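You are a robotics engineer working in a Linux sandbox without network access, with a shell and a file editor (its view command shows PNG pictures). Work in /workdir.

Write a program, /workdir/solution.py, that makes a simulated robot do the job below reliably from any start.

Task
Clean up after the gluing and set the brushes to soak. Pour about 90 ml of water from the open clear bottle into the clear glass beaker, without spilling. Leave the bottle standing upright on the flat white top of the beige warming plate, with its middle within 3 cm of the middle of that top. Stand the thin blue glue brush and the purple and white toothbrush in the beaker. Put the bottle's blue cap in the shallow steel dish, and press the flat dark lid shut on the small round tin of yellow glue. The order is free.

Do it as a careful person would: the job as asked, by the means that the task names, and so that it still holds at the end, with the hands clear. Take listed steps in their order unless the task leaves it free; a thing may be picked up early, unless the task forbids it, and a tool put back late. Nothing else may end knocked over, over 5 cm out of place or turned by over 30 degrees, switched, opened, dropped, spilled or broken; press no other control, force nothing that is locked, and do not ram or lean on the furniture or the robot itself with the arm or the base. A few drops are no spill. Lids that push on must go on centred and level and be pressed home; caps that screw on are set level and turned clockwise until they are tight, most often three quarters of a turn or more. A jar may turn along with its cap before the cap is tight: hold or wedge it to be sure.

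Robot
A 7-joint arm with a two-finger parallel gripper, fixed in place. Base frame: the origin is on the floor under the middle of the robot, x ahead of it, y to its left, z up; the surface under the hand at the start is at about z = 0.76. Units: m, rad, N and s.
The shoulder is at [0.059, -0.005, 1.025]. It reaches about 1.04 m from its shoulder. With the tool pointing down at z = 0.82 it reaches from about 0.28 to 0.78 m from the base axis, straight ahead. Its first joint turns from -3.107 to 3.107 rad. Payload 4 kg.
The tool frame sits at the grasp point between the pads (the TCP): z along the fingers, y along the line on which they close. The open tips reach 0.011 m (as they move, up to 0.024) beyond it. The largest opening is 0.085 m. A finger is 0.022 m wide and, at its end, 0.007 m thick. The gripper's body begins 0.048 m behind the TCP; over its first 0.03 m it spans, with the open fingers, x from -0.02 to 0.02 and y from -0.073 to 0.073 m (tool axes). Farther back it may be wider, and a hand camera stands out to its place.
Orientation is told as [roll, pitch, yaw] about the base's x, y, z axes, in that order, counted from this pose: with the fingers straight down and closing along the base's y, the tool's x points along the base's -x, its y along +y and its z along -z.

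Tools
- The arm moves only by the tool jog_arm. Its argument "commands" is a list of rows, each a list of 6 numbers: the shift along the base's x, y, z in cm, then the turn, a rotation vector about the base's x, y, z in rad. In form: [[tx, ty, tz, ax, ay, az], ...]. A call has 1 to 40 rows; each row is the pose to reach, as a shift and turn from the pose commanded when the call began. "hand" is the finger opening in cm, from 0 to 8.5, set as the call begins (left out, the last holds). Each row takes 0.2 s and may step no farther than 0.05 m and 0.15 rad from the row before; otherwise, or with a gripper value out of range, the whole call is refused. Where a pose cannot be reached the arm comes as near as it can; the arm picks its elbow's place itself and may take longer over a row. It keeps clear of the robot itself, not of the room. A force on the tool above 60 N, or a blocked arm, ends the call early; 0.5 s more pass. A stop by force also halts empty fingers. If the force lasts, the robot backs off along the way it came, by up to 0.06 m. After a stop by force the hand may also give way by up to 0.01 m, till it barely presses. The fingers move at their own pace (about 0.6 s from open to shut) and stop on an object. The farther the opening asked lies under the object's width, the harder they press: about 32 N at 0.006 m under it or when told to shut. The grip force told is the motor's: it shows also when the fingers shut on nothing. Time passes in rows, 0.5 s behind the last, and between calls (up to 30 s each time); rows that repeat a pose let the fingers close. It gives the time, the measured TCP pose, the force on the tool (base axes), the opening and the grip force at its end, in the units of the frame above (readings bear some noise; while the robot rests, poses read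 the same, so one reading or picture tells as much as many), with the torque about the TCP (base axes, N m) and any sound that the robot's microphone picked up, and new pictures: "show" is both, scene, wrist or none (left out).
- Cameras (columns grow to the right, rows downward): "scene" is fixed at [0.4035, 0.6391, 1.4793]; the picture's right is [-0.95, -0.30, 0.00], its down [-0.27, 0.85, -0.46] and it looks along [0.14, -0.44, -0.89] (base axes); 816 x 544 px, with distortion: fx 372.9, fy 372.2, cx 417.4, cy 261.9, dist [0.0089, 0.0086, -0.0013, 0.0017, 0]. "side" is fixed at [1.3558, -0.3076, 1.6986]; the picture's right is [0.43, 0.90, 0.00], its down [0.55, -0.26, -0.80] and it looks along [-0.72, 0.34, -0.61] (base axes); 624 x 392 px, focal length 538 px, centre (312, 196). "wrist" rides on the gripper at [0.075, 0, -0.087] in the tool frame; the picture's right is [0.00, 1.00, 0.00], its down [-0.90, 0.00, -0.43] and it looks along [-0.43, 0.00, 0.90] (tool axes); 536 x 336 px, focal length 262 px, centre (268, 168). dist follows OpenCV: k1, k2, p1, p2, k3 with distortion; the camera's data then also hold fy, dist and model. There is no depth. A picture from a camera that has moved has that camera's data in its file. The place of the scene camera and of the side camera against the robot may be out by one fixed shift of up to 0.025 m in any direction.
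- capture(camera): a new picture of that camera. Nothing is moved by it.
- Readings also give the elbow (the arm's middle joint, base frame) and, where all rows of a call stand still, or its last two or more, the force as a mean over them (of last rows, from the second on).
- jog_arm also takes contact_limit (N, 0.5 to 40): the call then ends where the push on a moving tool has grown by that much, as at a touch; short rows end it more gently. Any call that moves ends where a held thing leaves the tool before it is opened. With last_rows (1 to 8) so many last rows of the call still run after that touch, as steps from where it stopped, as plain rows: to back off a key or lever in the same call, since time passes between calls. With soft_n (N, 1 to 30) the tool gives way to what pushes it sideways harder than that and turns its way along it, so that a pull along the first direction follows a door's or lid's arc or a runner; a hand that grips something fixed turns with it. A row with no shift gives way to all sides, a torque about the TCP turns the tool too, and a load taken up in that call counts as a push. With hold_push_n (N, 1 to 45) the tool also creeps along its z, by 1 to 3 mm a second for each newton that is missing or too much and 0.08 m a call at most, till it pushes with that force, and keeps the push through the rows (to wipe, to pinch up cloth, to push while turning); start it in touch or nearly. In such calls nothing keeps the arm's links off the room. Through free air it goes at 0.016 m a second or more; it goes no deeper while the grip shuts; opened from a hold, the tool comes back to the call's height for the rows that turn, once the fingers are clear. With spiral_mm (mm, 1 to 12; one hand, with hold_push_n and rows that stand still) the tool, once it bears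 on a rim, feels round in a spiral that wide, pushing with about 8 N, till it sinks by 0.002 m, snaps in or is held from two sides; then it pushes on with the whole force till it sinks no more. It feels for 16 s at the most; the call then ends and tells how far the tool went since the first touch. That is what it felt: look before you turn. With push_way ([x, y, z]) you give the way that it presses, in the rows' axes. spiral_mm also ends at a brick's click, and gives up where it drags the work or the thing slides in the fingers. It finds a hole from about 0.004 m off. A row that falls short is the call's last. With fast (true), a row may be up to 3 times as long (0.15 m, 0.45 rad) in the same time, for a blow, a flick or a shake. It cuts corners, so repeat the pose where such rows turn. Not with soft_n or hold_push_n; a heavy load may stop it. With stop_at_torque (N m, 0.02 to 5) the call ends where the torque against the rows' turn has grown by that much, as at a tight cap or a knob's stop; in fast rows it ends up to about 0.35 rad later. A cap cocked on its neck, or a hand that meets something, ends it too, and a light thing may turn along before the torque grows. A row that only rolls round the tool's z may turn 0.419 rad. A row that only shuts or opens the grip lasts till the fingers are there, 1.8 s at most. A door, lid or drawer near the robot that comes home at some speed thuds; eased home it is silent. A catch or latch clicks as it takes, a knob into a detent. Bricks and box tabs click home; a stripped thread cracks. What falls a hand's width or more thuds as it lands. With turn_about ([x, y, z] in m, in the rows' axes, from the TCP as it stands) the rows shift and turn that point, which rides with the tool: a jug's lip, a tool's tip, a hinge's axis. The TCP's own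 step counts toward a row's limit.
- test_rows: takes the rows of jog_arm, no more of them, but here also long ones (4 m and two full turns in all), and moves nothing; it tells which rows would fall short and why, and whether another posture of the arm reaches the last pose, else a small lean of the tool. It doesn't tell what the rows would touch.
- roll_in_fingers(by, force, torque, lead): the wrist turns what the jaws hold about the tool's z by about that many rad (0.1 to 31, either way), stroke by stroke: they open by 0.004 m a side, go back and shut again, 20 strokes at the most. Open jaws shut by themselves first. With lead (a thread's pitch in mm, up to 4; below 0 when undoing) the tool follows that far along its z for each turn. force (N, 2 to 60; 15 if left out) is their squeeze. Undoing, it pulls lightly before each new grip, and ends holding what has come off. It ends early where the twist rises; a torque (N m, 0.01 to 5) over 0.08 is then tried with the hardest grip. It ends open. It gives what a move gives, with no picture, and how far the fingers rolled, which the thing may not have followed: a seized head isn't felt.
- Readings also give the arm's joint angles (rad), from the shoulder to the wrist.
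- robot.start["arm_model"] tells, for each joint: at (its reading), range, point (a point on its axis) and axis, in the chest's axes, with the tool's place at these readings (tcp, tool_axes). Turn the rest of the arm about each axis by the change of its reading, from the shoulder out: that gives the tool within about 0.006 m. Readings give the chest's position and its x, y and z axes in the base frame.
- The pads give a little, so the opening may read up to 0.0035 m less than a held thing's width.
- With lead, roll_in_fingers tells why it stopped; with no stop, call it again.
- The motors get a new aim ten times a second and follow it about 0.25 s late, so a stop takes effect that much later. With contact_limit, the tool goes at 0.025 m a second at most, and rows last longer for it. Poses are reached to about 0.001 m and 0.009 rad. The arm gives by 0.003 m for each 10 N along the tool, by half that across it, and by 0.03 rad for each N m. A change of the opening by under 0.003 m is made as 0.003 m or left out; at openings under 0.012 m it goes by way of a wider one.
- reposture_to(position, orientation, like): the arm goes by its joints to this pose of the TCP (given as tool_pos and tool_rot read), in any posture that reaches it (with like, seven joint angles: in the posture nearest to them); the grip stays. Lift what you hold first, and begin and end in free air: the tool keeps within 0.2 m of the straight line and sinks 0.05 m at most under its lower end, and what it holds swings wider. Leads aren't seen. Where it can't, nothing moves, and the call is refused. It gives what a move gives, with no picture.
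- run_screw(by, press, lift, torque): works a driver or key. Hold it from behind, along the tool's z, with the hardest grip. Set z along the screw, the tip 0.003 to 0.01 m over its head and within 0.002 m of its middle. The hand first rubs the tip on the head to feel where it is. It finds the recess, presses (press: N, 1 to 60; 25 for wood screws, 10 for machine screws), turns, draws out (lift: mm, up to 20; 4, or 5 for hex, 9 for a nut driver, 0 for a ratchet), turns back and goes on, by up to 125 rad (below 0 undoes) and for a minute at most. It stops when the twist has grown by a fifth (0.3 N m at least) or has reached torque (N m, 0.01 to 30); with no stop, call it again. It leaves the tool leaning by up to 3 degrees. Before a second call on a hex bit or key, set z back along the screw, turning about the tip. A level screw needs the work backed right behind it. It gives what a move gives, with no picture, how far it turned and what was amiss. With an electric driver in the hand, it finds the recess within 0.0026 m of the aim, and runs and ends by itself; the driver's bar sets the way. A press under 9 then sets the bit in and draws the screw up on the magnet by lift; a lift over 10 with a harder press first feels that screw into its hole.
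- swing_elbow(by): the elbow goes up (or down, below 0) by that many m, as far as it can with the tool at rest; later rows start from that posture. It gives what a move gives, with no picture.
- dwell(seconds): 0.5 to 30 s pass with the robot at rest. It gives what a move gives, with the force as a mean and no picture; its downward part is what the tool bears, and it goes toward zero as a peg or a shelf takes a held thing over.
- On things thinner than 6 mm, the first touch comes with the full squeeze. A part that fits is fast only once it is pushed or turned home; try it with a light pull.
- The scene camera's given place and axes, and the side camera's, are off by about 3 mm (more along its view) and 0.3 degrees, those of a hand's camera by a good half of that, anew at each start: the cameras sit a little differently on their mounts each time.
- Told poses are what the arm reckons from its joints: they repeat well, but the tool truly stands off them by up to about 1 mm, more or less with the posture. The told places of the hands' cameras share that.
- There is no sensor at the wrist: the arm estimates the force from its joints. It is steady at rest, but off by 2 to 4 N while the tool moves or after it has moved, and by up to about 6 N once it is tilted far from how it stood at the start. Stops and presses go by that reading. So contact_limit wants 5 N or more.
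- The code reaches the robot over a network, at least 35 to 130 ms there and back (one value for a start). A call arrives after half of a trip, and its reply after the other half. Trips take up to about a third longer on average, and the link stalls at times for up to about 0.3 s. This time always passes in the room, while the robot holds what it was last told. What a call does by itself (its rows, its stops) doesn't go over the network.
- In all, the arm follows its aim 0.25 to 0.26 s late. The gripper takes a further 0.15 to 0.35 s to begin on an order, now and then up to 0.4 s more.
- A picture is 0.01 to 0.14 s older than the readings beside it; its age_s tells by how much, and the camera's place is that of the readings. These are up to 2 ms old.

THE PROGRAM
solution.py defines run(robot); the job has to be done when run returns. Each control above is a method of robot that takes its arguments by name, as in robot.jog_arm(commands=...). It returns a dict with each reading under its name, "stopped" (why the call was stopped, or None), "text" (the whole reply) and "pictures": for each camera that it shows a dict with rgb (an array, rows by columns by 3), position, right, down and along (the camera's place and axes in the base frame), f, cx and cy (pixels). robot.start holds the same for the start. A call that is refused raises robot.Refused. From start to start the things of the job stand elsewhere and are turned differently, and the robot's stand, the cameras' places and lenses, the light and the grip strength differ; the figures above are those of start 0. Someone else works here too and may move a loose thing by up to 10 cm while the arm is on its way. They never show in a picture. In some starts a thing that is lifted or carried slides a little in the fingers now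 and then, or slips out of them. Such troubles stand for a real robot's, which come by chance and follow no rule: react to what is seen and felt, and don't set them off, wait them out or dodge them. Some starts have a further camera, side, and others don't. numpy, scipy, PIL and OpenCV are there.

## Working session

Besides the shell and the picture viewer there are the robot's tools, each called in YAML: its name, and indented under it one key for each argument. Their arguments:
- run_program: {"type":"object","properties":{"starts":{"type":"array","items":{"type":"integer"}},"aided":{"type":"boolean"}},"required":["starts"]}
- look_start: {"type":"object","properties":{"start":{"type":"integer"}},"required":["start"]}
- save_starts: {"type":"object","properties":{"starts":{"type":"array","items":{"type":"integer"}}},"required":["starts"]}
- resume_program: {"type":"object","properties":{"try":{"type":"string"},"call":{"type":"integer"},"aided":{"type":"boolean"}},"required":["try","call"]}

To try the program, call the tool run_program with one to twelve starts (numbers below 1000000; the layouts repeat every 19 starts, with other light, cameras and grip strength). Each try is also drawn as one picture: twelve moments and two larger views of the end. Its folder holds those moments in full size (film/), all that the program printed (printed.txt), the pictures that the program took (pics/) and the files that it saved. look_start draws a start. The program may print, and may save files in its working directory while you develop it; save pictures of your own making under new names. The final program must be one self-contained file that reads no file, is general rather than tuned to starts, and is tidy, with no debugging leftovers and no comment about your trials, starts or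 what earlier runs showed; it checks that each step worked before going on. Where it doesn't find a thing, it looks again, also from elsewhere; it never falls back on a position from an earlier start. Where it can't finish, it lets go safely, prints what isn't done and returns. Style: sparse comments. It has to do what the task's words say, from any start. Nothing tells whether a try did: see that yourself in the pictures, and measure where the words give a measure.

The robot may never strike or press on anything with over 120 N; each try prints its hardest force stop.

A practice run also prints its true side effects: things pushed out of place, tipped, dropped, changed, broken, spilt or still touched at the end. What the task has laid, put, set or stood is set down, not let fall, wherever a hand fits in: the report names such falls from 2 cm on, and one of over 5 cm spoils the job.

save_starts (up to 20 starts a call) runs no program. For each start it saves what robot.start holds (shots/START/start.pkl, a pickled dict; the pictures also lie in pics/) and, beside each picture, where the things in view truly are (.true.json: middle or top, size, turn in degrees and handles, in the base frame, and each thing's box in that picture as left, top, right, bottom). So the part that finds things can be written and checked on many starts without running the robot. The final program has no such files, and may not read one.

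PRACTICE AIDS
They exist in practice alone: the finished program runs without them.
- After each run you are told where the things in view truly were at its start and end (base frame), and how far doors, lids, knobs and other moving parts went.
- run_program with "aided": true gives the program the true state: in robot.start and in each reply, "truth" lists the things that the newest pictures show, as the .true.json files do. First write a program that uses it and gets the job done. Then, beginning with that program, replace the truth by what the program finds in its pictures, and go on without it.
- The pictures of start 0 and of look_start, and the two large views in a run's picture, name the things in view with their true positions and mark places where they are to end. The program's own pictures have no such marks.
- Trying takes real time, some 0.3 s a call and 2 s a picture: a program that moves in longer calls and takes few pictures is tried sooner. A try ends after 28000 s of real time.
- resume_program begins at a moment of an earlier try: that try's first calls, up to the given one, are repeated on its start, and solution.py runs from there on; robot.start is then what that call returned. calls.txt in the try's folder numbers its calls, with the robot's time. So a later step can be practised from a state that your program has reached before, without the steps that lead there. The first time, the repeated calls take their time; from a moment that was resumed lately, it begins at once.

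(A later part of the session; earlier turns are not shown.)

run_program:
  starts: [96,102,100,103]
  aided: true

```text
start 96: the program ran to its end; ended at 161 s after 100 calls; force stops 0; side effects: none; picture: runs/013_start96/film.png
truly, at the start (base frame, m): rinse bottle middle [0.506, 0.276, 0.828], turned -27.0 degrees; lab beaker middle [0.381, 0.263, 0.807], turned -7.0 degrees; warming plate top [0.647, -0.08, 0.834], turned -90.0 degrees; glue brush middle [0.627, 0.471, 0.766], turned 89.0 degrees; toothbrush middle [0.44, 0.49, 0.765], turned 0.0 degrees; cap middle [0.58, 0.47, 0.773], turned -90.0 degrees; screw dish middle [0.421, 0.395, 0.774], turned -166.0 degrees; tin of ultraviolet glue middle [0.86, 0.18, 0.77], turned 72.0 degrees; cell charger plug middle [0.368, 0.15, 0.865], turned 90.0 degrees; warming plate plug middle [0.368, -0.05, 0.865], turned 90.0 degrees; cell charger cord middle [0.453, 0.131, 0.775]; warming plate cord middle [0.458, -0.069, 0.774]
truly, at the end (base frame, m): rinse bottle middle [0.506, 0.276, 0.828], turned -27.0 degrees; lab beaker middle [0.381, 0.263, 0.807], turned -7.0 degrees; warming plate top [0.647, -0.08, 0.834], turned -90.0 degrees; glue brush middle [0.627, 0.471, 0.766], turned 89.0 degrees; toothbrush middle [0.44, 0.49, 0.765], turned 0.0 degrees; cap middle [0.58, 0.47, 0.773], turned -90.0 degrees; screw dish middle [0.421, 0.395, 0.774], turned -166.0 degrees; tin of ultraviolet glue middle [0.862, 0.18, 0.77], turned 72.0 degrees; tool pot middle [0.705, 0.238, 0.809], turned -90.0 degrees; cell charger key middle [0.698, 0.153, 0.786], slid to -0.0 (shut 0.0, open 0.002); glue tin lid middle [0.862, 0.18, 0.777], turned -105.0 degrees; alcohol dish middle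 [0.71, 0.43, 0.844], slid to -0.0 (shut 0.0, open 0.007); cell charger middle [0.647, 0.12, 0.774], turned 90.0 degrees; alcohol dispenser middle [0.71, 0.43, 0.797], turned -90.0 degrees; warming plate key middle [0.714, -0.002, 0.793], slid to -0.0 (shut 0.0, open 0.002); warming plate dial middle [0.72, -0.058, 0.791], turned to -90.0 degrees (shut -90.0, open 90.0)
truly, parts that move: cell charger key slides from 0 (shut) to 2 (open) mm: -0 at the start, -0 to -0 on the way, -0 at the end; warming plate key slides from 0 (shut) to 2 (open) mm: -0 at the start, -0 to -0 on the way, -0 at the end; ultraviolet box lid turns from 0 (shut) to 100 (open) degrees: -0 at the start, -0 to -0 on the way, -0 at the end; warming plate dial turns from -90 (shut) to 90 (open) degrees: -90 at the start, -90 to -90 on the way, -90 at the end; alcohol dish slides from 0 (shut) to 7 (open) mm: -0 at the start, -0 to -0 on the way, -0 at the end; screen cleaner spray trigger turns from 0 (shut) to 20 (open) degrees: -0 at the start, -0 to -0 on the way, -0 at the end; ultraviolet lamp box key slides from 0 (shut) to 2 (open) mm: -0 at the start, -0 to -0 on the way, -0 at the end
The job is done.

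start 102: the program ran to its end; ended at 152 s after 91 calls; force stops 0; side effects: none; picture: runs/013_start102/film.png
truly, at the start (base frame, m): rinse bottle middle [0.303, -0.398, 0.828], turned -129.0 degrees; lab beaker middle [0.271, -0.188, 0.807], turned -107.0 degrees; warming plate top [0.547, -0.53, 0.834], turned -90.0 degrees; glue brush middle [0.589, -0.134, 0.766], turned -17.0 degrees; toothbrush middle [0.34, 0.04, 0.765], turned 0.0 degrees; cap middle [0.48, 0.02, 0.773], turned -90.0 degrees; screw dish middle [0.435, -0.1, 0.774], turned -90.0 degrees; tin of ultraviolet glue middle [0.771, 0.025, 0.77], turned -119.0 degrees; alcohol dish middle [0.61, -0.02, 0.844], slid to -0.0 (shut 0.0, open 0.007); alcohol dispenser middle [0.61, -0.02, 0.797], turned -90.0 degrees; tool pot middle [0.605, -0.212, 0.809], turned -90.0 degrees; glue tin lid middle [0.5, -0.21, 0.764], turned -90.0 degrees; cell charger plug middle [0.268, -0.3, 0.865], turned 90.0 degrees; black wiping cloth middle [0.395, 0.152, 0.772], its own corners [[0.333, 0.18, 0.764], [0.344, 0.129, 0.782], [0.438, 0.119, 0.791], [0.46, 0.143, 0.76]], 36% lying open; cell charger key middle [0.598, -0.297, 0.786], slid to -0.0 (shut 0.0, open 0.002); cell charger cord middle [0.353, -0.318, 0.775]
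truly, at the end (base frame, m): rinse bottle middle [0.303, -0.398, 0.828], turned -129.0 degrees; lab beaker middle [0.271, -0.188, 0.807], turned -107.0 degrees; warming plate top [0.547, -0.53, 0.834], turned -90.0 degrees; glue brush middle [0.589, -0.134, 0.766], turned -17.0 degrees; toothbrush middle [0.34, 0.04, 0.765], turned 0.0 degrees; cap middle [0.48, 0.02, 0.773], turned -90.0 degrees; screw dish middle [0.435, -0.1, 0.774], turned -90.0 degrees; tin of ultraviolet glue middle [0.772, 0.025, 0.77], turned -119.0 degrees; alcohol dish middle [0.61, -0.02, 0.844], slid to -0.0 (shut 0.0, open 0.007); glue tin lid middle [0.772, 0.025, 0.777], turned -45.0 degrees; alcohol dispenser middle [0.61, -0.02, 0.797], turned -90.0 degrees; blue back cover middle [0.585, 0.201, 0.761], turned 178.0 degrees; tool pot middle [0.605, -0.212, 0.809], turned -90.0 degrees; black wiping cloth middle [0.395, 0.152, 0.772], its own corners [[0.333, 0.18, 0.764], [0.344, 0.129, 0.782], [0.438, 0.119, 0.791], [0.46, 0.143, 0.76]], 36% lying open
truly, parts that move: alcohol dish slides from 0 (shut) to 7 (open) mm: -0 at the start, -0 to -0 on the way, -0 at the end; cell charger key slides from 0 (shut) to 2 (open) mm: -0 at the start, -0 to -0 on the way, -0 at the end; flex cable end turns from -100 (shut) to 100 (open) degrees: -0 at the start, -0 to -0 on the way, -0 at the end; warming plate key slides from 0 (shut) to 2 (open) mm: -0 at the start, -0 to -0 on the way, -0 at the end; warming plate dial turns from -90 (shut) to 90 (open) degrees: -90 at the start, -90 to -90 on the way, -90 at the end
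The job is done.

start 100: the program ran to its end; ended at 237 s after 152 calls; force stops 0; side effects: none; picture: runs/013_start100/film.png
truly, at the start (base frame, m): rinse bottle middle [0.264, 0.294, 0.828], turned 59.0 degrees; lab beaker middle [0.253, 0.394, 0.807], turned 179.0 degrees; warming plate top [0.497, -0.03, 0.834], turned -90.0 degrees; glue brush middle [0.475, 0.57, 0.766], turned -88.0 degrees; toothbrush middle [0.269, 0.552, 0.765], turned -144.0 degrees; cap middle [0.43, 0.52, 0.773], turned -90.0 degrees; screw dish middle [0.385, 0.4, 0.774], turned -90.0 degrees; tin of ultraviolet glue middle [0.643, 0.516, 0.77], turned -144.0 degrees; cell charger plug middle [0.218, 0.2, 0.865], turned 90.0 degrees; warming plate plug middle [0.218, 0.0, 0.865], turned 90.0 degrees; cell charger cord middle [0.303, 0.182, 0.775]; cell charger middle [0.497, 0.17, 0.774], turned 90.0 degrees; glue tin lid middle [0.45, 0.29, 0.764], turned -90.0 degrees; cell charger key middle [0.548, 0.203, 0.786], slid to -0.0 (shut 0.0, open 0.002); warming plate cord middle [0.308, -0.019, 0.774]; tool pot middle [0.555, 0.288, 0.809], turned -90.0 degrees
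truly, at the end (base frame, m): rinse bottle middle [0.264, 0.294, 0.828], turned 59.0 degrees; lab beaker middle [0.253, 0.394, 0.807], turned 179.0 degrees; warming plate top [0.497, -0.03, 0.834], turned -90.0 degrees; glue brush middle [0.475, 0.57, 0.766], turned -88.0 degrees; toothbrush middle [0.269, 0.552, 0.765], turned -144.0 degrees; cap middle [0.43, 0.52, 0.773], turned -90.0 degrees; screw dish middle [0.385, 0.4, 0.774], turned -90.0 degrees; tin of ultraviolet glue middle [0.642, 0.516, 0.77], turned -148.0 degrees; alcohol dish middle [0.548, 0.468, 0.844], slid to -0.0 (shut 0.0, open 0.007); alcohol dispenser middle [0.548, 0.468, 0.797], turned -94.0 degrees; glue tin lid middle [0.642, 0.516, 0.777], turned 30.0 degrees; tool pot middle [0.555, 0.288, 0.809], turned -90.0 degrees; blue back cover middle [0.535, 0.701, 0.761], turned 178.0 degrees; black wiping cloth middle [0.345, 0.653, 0.772], its own corners [[0.283, 0.68, 0.764], [0.294, 0.629, 0.782], [0.388, 0.619, 0.791], [0.41, 0.643, 0.76]], 36% lying open; cell charger key middle [0.548, 0.203, 0.786], slid to -0.0 (shut 0.0, open 0.002); cell charger middle [0.497, 0.17, 0.774], turned 90.0 degrees
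truly, parts that move: cell charger key slides from 0 (shut) to 2 (open) mm: -0 at the start, -0 to -0 on the way, -0 at the end; alcohol dish slides from 0 (shut) to 7 (open) mm: -0 at the start, -0 to -0 on the way, -0 at the end; warming plate key slides from 0 (shut) to 2 (open) mm: -0 at the start, -0 to -0 on the way, -0 at the end; warming plate dial turns from -90 (shut) to 90 (open) degrees: -90 at the start, -90 to -90 on the way, -90 at the end; ultraviolet box lid turns from 0 (shut) to 100 (open) degrees: -0 at the start, -0 to -0 on the way, -0 at the end; screen cleaner spray trigger turns from 0 (shut) to 20 (open) degrees: -0 at the start, -0 to -0 on the way, -0 at the end; ultraviolet lamp box key slides from 0 (shut) to 2 (open) mm: -0 at the start, -0 to -0 on the way, -0 at the end
The job is done.

start 103: the program ran to its end; ended at 160 s after 100 calls; force stops 0; side effects: none; picture: runs/013_start103/film.png
truly, at the start (base frame, m): rinse bottle middle [0.385, -0.215, 0.828], turned -118.0 degrees; lab beaker middle [0.295, 0.12, 0.807], turned -135.0 degrees; warming plate top [0.547, -0.33, 0.834], turned -90.0 degrees; glue brush middle [0.595, 0.1, 0.766], turned 13.0 degrees; toothbrush middle [0.339, 0.266, 0.765], turned -4.0 degrees; cap middle [0.48, 0.22, 0.773], turned -90.0 degrees; screw dish middle [0.435, 0.1, 0.774], turned -90.0 degrees; tin of ultraviolet glue middle [0.815, 0.188, 0.77], turned -60.0 degrees; alcohol dish middle [0.61, 0.18, 0.844], slid to -0.0 (shut 0.0, open 0.007); black wiping cloth middle [0.395, 0.352, 0.772], its own corners [[0.333, 0.38, 0.764], [0.344, 0.329, 0.782], [0.438, 0.319, 0.791], [0.46, 0.343, 0.76]], 36% lying open; alcohol dispenser middle [0.61, 0.18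, 0.797], turned -90.0 degrees
truly, at the end (base frame, m): rinse bottle middle [0.385, -0.215, 0.828], turned -118.0 degrees; lab beaker middle [0.295, 0.12, 0.807], turned -135.0 degrees; warming plate top [0.547, -0.33, 0.834], turned -90.0 degrees; glue brush middle [0.595, 0.1, 0.766], turned 13.0 degrees; toothbrush middle [0.339, 0.266, 0.765], turned -4.0 degrees; cap middle [0.48, 0.22, 0.773], turned -90.0 degrees; screw dish middle [0.435, 0.1, 0.774], turned -90.0 degrees; tin of ultraviolet glue middle [0.816, 0.188, 0.77], turned -60.0 degrees; alcohol dish middle [0.61, 0.18, 0.844], slid to -0.0 (shut 0.0, open 0.007); alcohol dispenser middle [0.61, 0.18, 0.797], turned -90.0 degrees; glue tin lid middle [0.816, 0.188, 0.777], turned -45.0 degrees; tool pot middle [0.605, -0.012, 0.809], turned -90.0 degrees; blue back cover middle [0.585, 0.401, 0.761], turned 178.0 degrees; cell charger key middle [0.598, -0.097, 0.786], slid to -0.0 (shut 0.0, open 0.002)
truly, parts that move: alcohol dish slides from 0 (shut) to 7 (open) mm: -0 at the start, -0 to -0 on the way, -0 at the end; cell charger key slides from 0 (shut) to 2 (open) mm: -0 at the start, -0 to -0 on the way, -0 at the end; warming plate key slides from 0 (shut) to 2 (open) mm: -0 at the start, -0 to -0 on the way, -0 at the end; ultraviolet box lid turns from 0 (shut) to 100 (open) degrees: -0 at the start, -0 to -0 on the way, -0 at the end; warming plate dial turns from -90 (shut) to 90 (open) degrees: -90 at the start, -90 to -90 on the way, -90 at the end; flex cable end turns from -100 (shut) to 100 (open) degrees: -0 at the start, -0 to -0 on the way, -0 at the end; ultraviolet lamp box key slides from 0 (shut) to 2 (open) mm: -0 at the start, -0 to -0 on the way, -0 at the end
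The job is done.
```

```bash
cd /workdir && wc -l src/*.py exp/*.py && ls runs | tail -12
```

```text
   139 src/a_head.py
   117 src/b_kin.py
    99 src/base0.py
   116 src/c_view.py
   396 src/d_find.py
   133 src/e_arm.py
   208 src/f_bench.py
   138 src/g_hand.py
   299 src/h_job.py
    43 src/i_run.py
    38 exp/dev.py
    24 exp/e1.py
    22 exp/e2.py
    45 exp/e3.py
    10 exp/e4.py
    12 exp/e5.py
    15 exp/e6.py
    35 exp/e7.py
    51 exp/e8.py
    83 exp/old_c_arm.py
   323 exp/old_f_job.py
    14 exp/r1.py
    27 exp/r2.py
  2387 total
011_start78
011_start79
011_start80
011_start81
012_start102
012_start107
012_start95
012_start96
013_start100
013_start102
013_start103
013_start96
```

```bash
cd /workdir && cat exp/r2.py && cat b.sh build.sh lg.sh && cat exp/e8.py exp/dev.py
```

```text
class Dev2(Dev):
    def steps(self): return {k:v for k,v in super().steps().items() if 'tin' in k}
    def press_lid(self):
        head, lean = grid(HEADS, [0.0, 0.2, 0.4, 0.6])
        def plan():
            top = pinch(self.spots["lid"].xy, head, lean, 0.0, LID_SEAT + ROUND["lid"].height)
            return [Leg(pose, hand_balls(0.05), ["lid", "tin"]) for pose in (self.overhead(top), raised(top, 0.06), top)], lean
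        self.grip(OPEN)
        i, (top,) = self.approach("lid", plan)
        self.grip(0.0)
        self.step_to(raised(top, 0.014), step=0.02); print('top',top[0],lean[i])
        for d in np.arange(.006,-.0161,-.002):
            self.follow([raised(top,d)]*4); print(round(d,3),(1000*(self.measured()[0]-top[0])).round(1),self.last['force'],self.gap,self.last['finger_force'],self.heard)
        self.look(); self.shut=True
        self.retreat()
    def shut_tin(self):
        self.need("lid", "tin")
        self.heard = ""
        xy = self.seat_lid(); top=self.pose; print('lean',np.arccos(-top[1][2,2]))
        if self.last['finger_force']>30:
          for d in np.arange(0,-.0121,-.0015):
            self.follow([raised(top,d)]*4); print(round(d,4),(1000*(self.measured()[0]-top[0])).round(1),self.last['force'],self.gap,self.last['finger_force'],self.heard)
        self.go(raised(self.measured(), 0.0005))
        self.release(Spot(xy, lift=LID_SEAT), 0.02)
        self.retreat(); self.heard=''
        self.press_lid()
Job=Dev2
#!/bin/bash
cd /workdir; ./build.sh src/[a-z]_*.py exp/dev.py exp/e8.py "$@"
#!/bin/bash
cd /workdir; cat "$@" > solution.py; python3 -m py_compile solution.py && echo built
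#!/bin/bash
# lg.sh run start : compact log
grep -v -E "^  (held .* bottle|plan|-> True)" runs/$1_start$2/log.txt | sed -E 's/\| wrist_torque[^|]*//; s/the force on the tool changed.*//; s/np.float64//g' | awk '/^  tilt/&&/left None/{t=$3;next} /^  flow/{printf " %s:%s/%s",t,$3,$4; n=1; next} {if(n)print ""; n=0; print}' | cut -c1-${3:-220}
import traceback, inspect
def tpose(t):
    return {k:(np.round(v,4).tolist() if not isinstance(v,str) else v) for k,v in t.items() if k not in('name','box','size','handles') and v is not None and not isinstance(v,dict)}
class Dev(Job):
    def look(self):
        r=self.robot.capture(camera='wrist'); pic=r['pictures']['wrist']
        tag='/'.join(f.function for f in inspect.stack()[1:6] if f.function not in('look_past_load','run','<module>','approach','tried','work'))
        LOG.append(dict(tag=tag,cam='wrist',pic=pic,pose=self.measured(),gap=self.gap,truth=r.get('truth'),load=self.load,held=self.held,spots={k:tuple(v) for k,v in self.spots.items()},t=r.get('t',self.last['t'])))
        if self.load and r.get('truth'):
            t=tb(r['truth'],NAMES[self.load]); c=self.carried()
            mid=placed(c,np.array([STICK[self.load].length/2,0,0]) if self.load in STICK else UP*ROUND[self.load].height/2)
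            if t and 'centre' in t and (self.load!='bottle' or norm(np.array(t['centre'])-mid)>.003): print('  held',len(LOG)-1,self.load,'true-exp (tool mm)',(1000*(np.array(t['centre'])-mid)@self.measured()[1]).round(1),round(self.gap,4),self.last['finger_force'])
        return View(pic,self.measured(),self.gap,self.mount)
    def detect(self,name,views,patch,margin=0.,lift=0.):
        old=self.spots.get(name)
        ok=super().detect(name,views,patch,margin,lift)
        if len(views)<10 or not ok:
            t=tb(LOG[-1]['truth'] or [],NAMES[name]); s=self.spots.get(name)
            mid=s and (s.xy+(STICK[name].length/2*heading(s.angle)[:2] if name in STICK else 0))
            print('  detect',len(LOG)-1,name,len(views),bool(ok),ok and mid.round(4),'moved',ok and old and round(1000*norm(s.xy-old.xy)),'err',ok and t and (1000*(mid-t['centre'][:2])).round(1))
        return ok
    def refit(self,view):
        old=self.held; super().refit(view); c=UP*ROUND[self.load].height
        if old is self.held or self.load=='lid' or norm(placed(self.held,c)-placed(old,c))>.0015: print('  refit',len(LOG)-1,old is not self.held,(1000*(placed(self.held,c)-placed(old,c))).round(1),turn_of(self.held[1]@old[1].T).round(3))
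    def follow(self,poses,**o):
        ok=super().follow(poses,**o)
        if not ok or 'heard' in self.last['text'] or 'contact_limit' in o and self.load: print('  jog',self.last['t'],'to',poses[-1][0].round(4),'at',self.last['tool_pos'],'load z',self.load and self.carried()[0][2].round(4),'F',self.last['force'],self.gap,self.last['finger_force'],(self.last['stopped'] or '')[:60],self.last['text'].partition('heard')[2][:30].split('\n')[0])
        return ok
    def reposture(self,pose,q):
        ok=super().reposture(pose,q)
        if not ok or 'heard' in self.last['text']: print('  refused',pose[0].round(2),q.round(2),brief(self.last)[-200:])
        return ok
    def set_out(self,*a,**k):
        t0=time.process_time(); i,p=super().set_out(*a,**k)
        print('  plan',self.last['t'],i,'q',self.joints.round(1),[np.round(v[0],3) for v in self.rehearse(self.joints[None],route(p))],round(time.process_time()-t0,1)); return i,p
    def tilt(self,head,a,b,pace):
        super().tilt(head,a,b,pace); print('  tilt',self.last['t'],round(np.degrees(b),1),'left',self.left,'poured',self.poured)
    def tried(self,action,title):
        print(title,getattr(action,'__name__',None) or action.func.__name__,self.last['t']); r=super().tried(action,title); print('  ->',r); return r
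def logged(f,n=lambda r:r):
    def g(*a,**k):
        r=f(*a,**k); print('  ',f.__name__,len(LOG)-1,n(r)); return r
    return g
stirring=logged(stirring,lambda r:round(r,1)); mount_error=logged(mount_error,lambda r:(1000*r@CAMERA_AXES.T).round(1)); gauge=logged(gauge,lambda r:np.round(r,2)); find_standing=logged(find_standing,lambda r:round(r[0],2))
NAMES=dict(bottle='rinse bottle',beaker='lab beaker',cap='cap',dish='screw dish',tin='tin of ultraviolet glue',lid='glue tin lid',pot='tool pot',plate='warming plate')
NAMES.update({'glue brush':'glue brush','toothbrush':'toothbrush'})
Job=Dev; real_run=run
def run(robot):
    try: real_run(robot)
    except Exception: print(traceback.format_exc()); builtins.print('CRASH')
    save(); builtins.print(open('log.txt').read().split('\n')[-2])
import pickle, time
LOG=[]
def truth(r):
    return {x['name']:x for x in r['truth']}
def snap(a,tag='',cam='wrist',**kw):
    r=a.robot.capture(camera=cam); pic=r['pictures'][cam]
    LOG.append(dict(tag=tag,cam=cam,pic=pic,pose=a.measured(),gap=a.gap,truth=r.get('truth'),**kw))
    return pic
def save(name='log.pkl'): pickle.dump(LOG,open(name,'wb'))
def brief(r):
    return ' | '.join(l for l in r['text'].split('\n') if not l.startswith(('chest','elbow','joint','tool_','stops so')))
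def tb(T,n):
    return [x for x in T if x['name']==n][0] if any(x['name']==n for x in T) else None
def true_room(a,T):
    P=T['warming plate'].get('top',T['warming plate'].get('centre'))
    r=a.room
    r.add('plate',P,0.074,0,(0.07,0.11)); r.add('uv',(P[0],P[1]-0.25),0.06,0,(0.07,0.11))
    r.add('board',(P[0]-0.32,P[1]-0.1),0.17,0,(0.02,0.39))
    for dy in (0.23,0.03,-0.17): r.add(f'plug{dy}',(P[0]-0.279,P[1]+dy),0.126,0,(0.022,0.02))
    r.add('pot',(P[0]+0.058,P[1]+0.318),0.098,0.04); r.add('disp',(P[0]+0.063,P[1]+0.51),0.092,0,(0.029,0.029))
    r.add('charger',(P[0],P[1]+0.2),0.028,0,(0.075,0.048)); r.add('spray',(P[0]+0.27,P[1]-0.2),0.26,0.06)
    for n,k,rad,h in [('rinse bottle','bottle',.035,.136),('lab beaker','beaker',.038,.095),('screw dish','dish',.05,.028),('cap','cap',.024,.026),('tin of ultraviolet glue','tin',.03,.02)]:
        if n in T: r.add(k,T[n]['centre'],h,rad)
def model_start(robot,n):
    if 'arm_model' not in robot.start: robot.start['arm_model']=MODEL
def look_pose(target,dist,head,dep,under):
    R=hand_frame(head+np.pi,-(np.pi/2-dep-CAMERA_TILT)) if under else hand_frame(head,np.pi/2-dep+CAMERA_TILT)
    al=R@np.array([-0.431,0,0.9024])
    return np.array(target)-al*dist-R@CAMERA_AT,R
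def try_look(a,pose,tag,skip=()):
    hb=hand_balls(a.gap)
    sws=np.array([-.9,-.6,-.3,0,.3,.6,.9]); up=(pose[0]*[1,1,0]+[0,0,max(1.08,pose[0][2])],pose[1]); q=a.kin.posture(up,sws)
    _,s,c=a.rehearse(q,route([up,pose]),hb,skip); j=np.argmax(np.minimum(np.minimum(s,10*c),0.2)-0.02*abs(sws))
    if s[j]<0.05 or c[j]<0.012: print('skip',tag,s[j],c[j]); return
    a.reposture(up,q[j]); a.go(up,pose); snap(a,tag); a.go(up)
import builtins
def print(*a,**k):
    with open('log.txt','a') as f: builtins.print(*a,file=f)
```

```bash
cd /workdir && cat src/a_head.py src/b_kin.py src/c_view.py
```

```text
"""Pour the rinse water, park the bottle, soak the brushes, put the cap away and shut the glue tin."""
import copy
from collections import namedtuple
from functools import partial

import cv2
import numpy as np
from scipy import ndimage, optimize, signal
from scipy.spatial.transform import Rotation

TABLE = 0.76
UP = np.array([0.0, 0.0, 1.0])
TOOL_DOWN = np.diag([-1.0, 1.0, -1.0])
POLE = np.array([-0.035, 0.158])
CAMERA_AT = np.array([0.075, 0.0, -0.087])
CAMERA_TILT = 0.4456
CAMERA_AXES = np.array([[0.0, 1.0, 0.0], [-0.9024, 0.0, -0.431], [-0.431, 0.0, 0.9024]])


class Failed(Exception):
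    """A step did not work."""


class NoWay(Failed):
    """The arm can't get there without touching something."""


# ---------------------------------------------------------------- geometry

def turn(vector):
    vector = np.asarray(vector, float)
    return Rotation.from_rotvec(vector.reshape(-1, 3)).as_matrix().reshape(vector.shape[:-1] + (3, 3))


def turn_of(matrix):
    return Rotation.from_matrix(matrix.reshape(-1, 3, 3)).as_rotvec().reshape(matrix.shape[:-1])


def about_z(angle):
    return turn(np.multiply.outer(angle, UP))


def about_y(angle):
    return turn(np.multiply.outer(angle, [0.0, 1.0, 0.0]))


def heading(angle):
    return np.stack([np.cos(angle), np.sin(angle), np.zeros_like(angle, float)], -1)


def bearing(vector):
    return np.arctan2(vector[..., 1], vector[..., 0])


def wrap(angle):
    return (angle + np.pi) % (2 * np.pi) - np.pi


def norm(vector):
    return np.linalg.norm(vector, axis=-1)


def unit(vector):
    return vector / np.maximum(norm(vector), 1e-12)[..., None]


def apply(matrix, vector):
    return (matrix @ np.asarray(vector, float)[..., None])[..., 0]


def flipped(matrix):
    return np.swapaxes(matrix, -1, -2)


def at_height(xy, height):
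    return np.array([xy[0], xy[1], TABLE]) + np.multiply.outer(height, UP)


def hand_frame(head, lean):
    """Tool axes with the camera on the side of `head` and the fingers leaning that way."""
    return about_z(head) @ about_y(-np.asarray(lean, float)) @ np.diag([1.0, -1.0, -1.0])


def grid(*axes):
    return [a.ravel() for a in np.meshgrid(*axes, indexing="ij")]


def between(a, b, count):
    """Poses on the straight way from a to b, without a itself."""
    spin = turn_of(b[1] @ flipped(a[1]))
    return [(a[0] + (b[0] - a[0]) * s, turn(spin * s) @ a[1]) for s in np.arange(1, count + 1) / count]


def line(a, b, step=0.04, angle=0.12):
    spin = norm(turn_of(b[1] @ flipped(a[1])))
    return between(a, b, max(1, int(np.ceil(max(np.max(norm(b[0] - a[0])) / step, np.max(spin) / angle)))))


def route(poses, step=0.04, angle=0.12):
    return [poses[0]] + [p for a, b in zip(poses, poses[1:]) for p in line(a, b, step, angle)]


def raised(pose, by):
    return pose[0] + np.multiply.outer(by, UP), pose[1]


def backed(pose, by):
    return pose[0] - by * pose[1][..., 2], pose[1]


def nodded(pose, by):
    """The hand leans less by that angle."""
    return pose[0], pose[1] @ about_y(-np.asarray(by))


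def spun(pose, by):
    return pose[0], pose[1] @ about_z(by)


def shifted(pose, xy):
    return pose[0] + [xy[0], xy[1], 0], pose[1]


def compose(a, b):
    return a[0] + apply(a[1], b[0]), a[1] @ b[1]


def inverse(pose):
    return -apply(flipped(pose[1]), pose[0]), flipped(pose[1])


def take(pose, index):
    return pose[0][index] if pose[0].ndim > 1 else pose[0], pose[1][index] if pose[1].ndim > 2 else pose[1]


def sighting(frame, point, depth, right=0.0, up=0.0):
    """The tool pose from which the hand camera sees the point that far off its middle."""
    ray = np.stack(np.broadcast_arrays(right, -up, 1.0), -1) @ CAMERA_AXES
    return point - apply(frame, CAMERA_AT + depth * ray), frame

# ---------------------------------------------------------------- arm model

class Kinematics:
    """Works on many postures at once."""

    def __init__(self, start):
        model, chest = start["arm_model"], np.array(start["chest position"])
        self.at, self.limits = np.array(model["at"]), np.array(model["range"])
        self.points, self.axes = np.array(model["point"]) + chest, unit(np.array(model["axis"], float))
        self.tcp, self.frame = np.array(model["tcp"]) + chest, np.array(model["tool_axes"]).T
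        self.skew = np.array([np.cross(np.eye(3), a) for a in self.axes])
        self.shoulder = np.r_[self.points[0, :2], self.points[1, 2]]
        self.lengths = norm(np.diff([self.shoulder, self.points[3], self.points[5], self.tcp], axis=0))

    def forward(self, q):
        sine, versine = np.sin(q - self.at)[..., None, None], 1 - np.cos(q - self.at)[..., None, None]
        turns = np.eye(3) + sine * self.skew + versine * (self.skew @ self.skew)
        frame, shift = np.broadcast_to(np.eye(3), (len(q), 3, 3)), np.zeros((len(q), 3))
        points, axes = np.empty((len(q), 7, 3)), np.empty((len(q), 7, 3))
        for j in range(7):
            points[:, j], axes[:, j] = frame @ self.points[j] + shift, frame @ self.axes[j]
            frame = frame @ turns[:, j]
            shift = points[:, j] - frame @ self.points[j]
        return frame @ self.tcp + shift, frame @ self.frame, points, axes

    def track(self, q, pose, rounds=3):
        """Least joint motion to the pose, as the arm's own controller makes it."""
        for n in range(rounds + 1):
            tcp, frame, points, axes = self.forward(q)
            spin = 0.5 * np.cross(flipped(frame), flipped(np.broadcast_to(pose[1], frame.shape))).sum(1)
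            error = np.concatenate([pose[0] - tcp, 0.3 * spin], -1)
            if n == rounds:
                return q, norm(error), points
            jacobian = np.concatenate([np.cross(axes, tcp[:, None] - points), 0.3 * axes], -1)
            step = apply(jacobian, np.linalg.solve(flipped(jacobian) @ jacobian + 2e-5 * np.eye(6), error[..., None])[..., 0])
            q = q + step * np.minimum(1, 0.5 / np.maximum(np.abs(step).max(1), 1e-9))[:, None]

    def posture(self, pose, swivel):
        """Joint angles for the pose with the elbow swung out of the upright plane by `swivel`."""
        upper, fore, hand = self.lengths
        reach = pose[0] - hand * pose[1][..., 2] - self.shoulder
        reach = np.broadcast_to(reach, (len(swivel), 3))
        way, length = unit(reach), np.clip(norm(reach), 0.15, upper + fore - 1e-3)
        along = (upper ** 2 - fore ** 2 + length ** 2) / (2 * length)
        out = apply(turn(way * swivel[:, None]), unit(UP - way * way[:, 2:]))
        elbow = way * along[:, None] + out * np.sqrt(upper ** 2 - along ** 2)[:, None]
        side = np.where(np.cos(bearing(elbow) - bearing(reach)) < 0, -1, 1)
        q1, q2 = bearing(elbow * side[:, None]), side * np.arccos(elbow[:, 2] / upper)
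        frame = about_z(q1) @ about_y(q2)
        forearm = apply(flipped(frame), unit(reach - elbow))
        q3, q4 = -bearing(forearm), np.arccos(forearm[:, 2])
        rest = flipped(frame @ about_z(-q3) @ about_y(q4)) @ pose[1] @ about_z(np.pi)
        q5, q6 = -bearing(rest[..., 2]), np.arccos(np.clip(rest[:, 2, 2], -1, 1))
        q7 = -np.arctan2(rest[:, 2, 1], -rest[:, 2, 0])
        return self.track(np.stack([q1, q2, q3, q4, q5, q6, q7], -1), pose, 4)[0]

    def slack(self, q):
        return np.minimum(q - self.limits[:, 0], self.limits[:, 1] - q).min(-1)


def tip_reach(gap):
    """How far the finger tips stand beyond the TCP."""
    return np.sqrt(0.057 ** 2 - (gap / 2 - 0.005) ** 2) - 0.0322


def hand_balls(gap):
    """Balls (x, y, z, radius in the tool frame) that cover the hand."""
    tip, half = tip_reach(gap), gap / 2
    balls = [(0, 0, z, 0.046) for z in (-0.115, -0.15, -0.19, -0.23, -0.27)]
    balls += [(0, 0, -0.075, 0.028), (0.055, 0, -0.11, 0.018), (0, 0, -0.31, 0.062)]
    for s in (-1, 1):
        balls += [(x, s * (half + 0.004), tip - z, 0.006) for x in (-0.006, 0.006) for z in (0.006, 0.016, 0.027)]
        balls += [(0, s * (half + 0.014), tip - 0.044, 0.018), (0, s * (half / 2 + 0.033), tip / 2 - 0.061, 0.021),
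                  (0, s * (half / 4 + 0.043), -0.076, 0.022), (0, s * 0.028, -0.08, 0.028),
                  (0.079, s * 0.011, -0.091, 0.022), (-0.044, s * 0.011, -0.091, 0.023),
                  (0.06, s * 0.031, -0.14, 0.023), (0.06, s * 0.01, -0.14, 0.023)]
    return np.array(balls)


class Room:
    """What stands on the bench: fixtures as a field of distances, loose things as upright cylinders."""

    def __init__(self):
        self.cylinders, self.field, self.low, self.cell = {}, np.ones((2, 2, 2)), np.zeros(3), 0.005

    def furnish(self, patch, heights):
        heights = ndimage.maximum_filter(heights, 2)[::2, ::2]
        self.low, self.cell = at_height(patch.low, 0.0), 2 * patch.cell
        if heights.any():
            empty = heights[..., None] <= np.arange(0, 0.4, self.cell)
            self.field = ndimage.distance_transform_edt(empty, sampling=self.cell).astype(np.float32)

    def clearance(self, centres, radii, skip=()):
        index = np.moveaxis((centres - self.low) / self.cell, -1, 0)
        gap = ndimage.map_coordinates(self.field, index, order=1, mode="nearest")
        for name, parts in self.cylinders.items():
            for xy, radius, top in parts if name not in skip else ():
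                flat = np.hypot(centres[..., 0] - xy[0], centres[..., 1] - xy[1]) - radius
                high = centres[..., 2] - TABLE - top
                outside = np.hypot(np.maximum(flat, 0), np.maximum(high, 0))
                gap = np.minimum(gap, outside + np.minimum(np.maximum(flat, high), 0))
        return (gap - radii).min(-1)

    def hand_clearance(self, pose, balls, skip=()):
        centres = pose[0][..., None, :] + balls[:, :3] @ flipped(pose[1])
        big = balls[:, 3] > 0.015
        floor = (centres[..., big, 2] - balls[big, 3]).min(-1) - TABLE + 0.01
        return np.minimum(self.clearance(centres, balls[:, 3], skip), floor)

    def arm_clearance(self, points):
        s = np.linspace(0, 1, 6)[:, None]
        upper = points[:, 1, None] * (1 - s[2:]) + points[:, 3, None] * s[2:]
        fore = points[:, 3, None] * (1 - s[1:]) + points[:, 5, None] * s[1:]
        centres = np.concatenate([upper, fore], 1)
        pole = norm(centres[..., :2] - POLE).min(1) - 0.11
        return np.min([self.clearance(centres, 0.06, ["arm"]), centres[..., 2].min(1) - TABLE - 0.16, pole], 0)


# ---------------------------------------------------------------- pictures

class Patch:
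    """A level grid over the bench; rows run along x, columns along y."""

    def __init__(self, low, high, cell):
        self.low, self.cell = np.array(low, float), cell
        self.shape = tuple(np.round((np.array(high) - self.low) / cell).astype(int) + 1)

    @classmethod
    def around(cls, xy, half, cell):
        return cls(np.array(xy[:2]) - half, np.array(xy[:2]) + half, cell)

    def place(self, index):
        return self.low + np.array(index, float) * self.cell

    def places(self):
        return self.place(np.moveaxis(np.indices(self.shape), 0, -1))

    def peak(self, score):
        """Place and value of the highest score, between the cells."""
        index = np.array(np.unravel_index(np.argmax(score), score.shape))
        near = np.pad(score, 1, mode="edge")[index[0]:index[0] + 3, index[1]:index[1] + 3]
        shift = [0.5 * (a - c) / min(a - 2 * b + c, -1e-9) for a, b, c in (near[:, 1], near[1])]
        return self.place(index + np.clip(shift, -0.5, 0.5)), float(near[1, 1])


class View:
    """A picture of the hand camera, without the fingers."""

    def __init__(self, picture, pose, gap, mount=(0.0, 0.0, 0.0)):
        self.shot = picture, pose, gap
        self.rgb = np.ascontiguousarray(picture["rgb"]).astype(np.float32)
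        self.position = picture["position"] + pose[1] @ mount
        axes = np.array([picture["right"], picture["down"], picture["along"]], float)
        self.focal = picture["f"]
        lens = np.array([[self.focal, 0, picture["cx"] - 0.5], [0, self.focal, picture["cy"] - 0.5], [0, 0, 1]])
        self.matrix = lens @ axes
        self.free = np.ones(self.rgb.shape[:2], np.float32)
        for outline in finger_outlines(gap):
            self.hide(pose[0] + outline @ pose[1].T)

    def hide(self, points):
        cv2.fillConvexPoly(self.free, cv2.convexHull(np.round(self.pixels(points)).astype(np.int32)), 0)

    def without(self, points):
        other = copy.copy(self)
        other.free = self.free.copy()
        other.hide(points)
        return other

    def pixels(self, points):
        local = (points - self.position) @ self.matrix.T
        return local[..., :2] / np.maximum(local[..., 2:], 1e-3)

    def flat(self, image, patch, height):
        """The picture as it would lie on a level plane at that height."""
        origin = at_height(patch.low, height) - self.position
        warp = self.matrix @ np.array([[0, patch.cell, 0], [patch.cell, 0, 0], origin]).T
        return cv2.warpPerspective(image, warp, patch.shape[::-1], flags=cv2.INTER_LINEAR | cv2.WARP_INVERSE_MAP)

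    def seen(self, patch, height):
        return (self.flat(self.free, patch, height) > 0.99).astype(np.float32)

    @staticmethod
    def sample(image, pixels):
        rows = pixels.astype(np.float32).reshape(len(pixels) if pixels.ndim > 2 else 1, -1, 2)
        values = cv2.remap(image, rows[..., 0], rows[..., 1], cv2.INTER_LINEAR)
        return values.reshape(pixels.shape[:-1] + image.shape[2:])

    def at(self, image, points):
        return self.sample(image, self.pixels(points))


def finger_outlines(gap):
    tip, half = tip_reach(gap), gap / 2
    parts = [(0.013, half - 0.002, half + 0.01, tip - 0.04, tip + 0.002),
             (0.015, half - 0.002, half + 0.03, tip - 0.052, tip - 0.036),
             (0.021, half * 0.8, half + 0.04, -0.065, tip - 0.053), (0.02, 0, 0.06, -0.08, -0.06)]
    return [np.stack(grid([-x, x], [s * a, s * b], [c, d]), -1) for x, a, b, c, d in parts for s in (-1, 1)]


def edge_field(image, floor):
    """Twice the direction of the edge at each cell, as a vector that is long where the edge is clear."""
    dx, dy = (cv2.Scharr(image, -1, a, 1 - a, scale=1 / 32) for a in (0, 1))
    xx, yy, xy = (cv2.GaussianBlur((a * b).mean(-1), (0, 0), 0.8) for a, b in ((dx, dx), (dy, dy), (dx, dy)))
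    return (xx - yy) / (xx + yy + floor ** 2), 2 * xy / (xx + yy + floor ** 2)


def ring_kernel(radius, cell, width=0.7):
    size = int(radius / cell) + 3
    x, y = np.mgrid[-size:size + 1, -size:size + 1]
    weight = np.exp(-0.5 * ((np.hypot(x, y) - radius / cell) / width) ** 2)
    return (weight / weight.sum()).astype(np.float32), 2 * np.arctan2(y, x).astype(np.float32)


def spread(image, kernel):
    return cv2.filter2D(image, -1, kernel, borderType=cv2.BORDER_CONSTANT)


def ring_votes(views, patch, radius, height, floor=2.0):
    """Sum over the views of how well a level ring about each cell lies on edges, and the number of those views."""
    weight, angle = ring_kernel(radius, patch.cell)
    total, count = np.zeros(patch.shape, np.float32), np.zeros(patch.shape, np.float32)
    for view in views:
        seen = cv2.erode(view.seen(patch, height), np.ones((5, 5)))
        if not seen.any():
            continue
        box = ndimage.find_objects(seen.astype(int))[0]
        cosine, sine = edge_field(view.flat(view.rgb, patch, height)[box], floor)
        seen = seen[box]
        total[box] += spread(cosine * seen, weight * np.cos(angle)) + spread(sine * seen, weight * np.sin(angle))
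        count[box] += spread(seen, weight)
    return total, count
```

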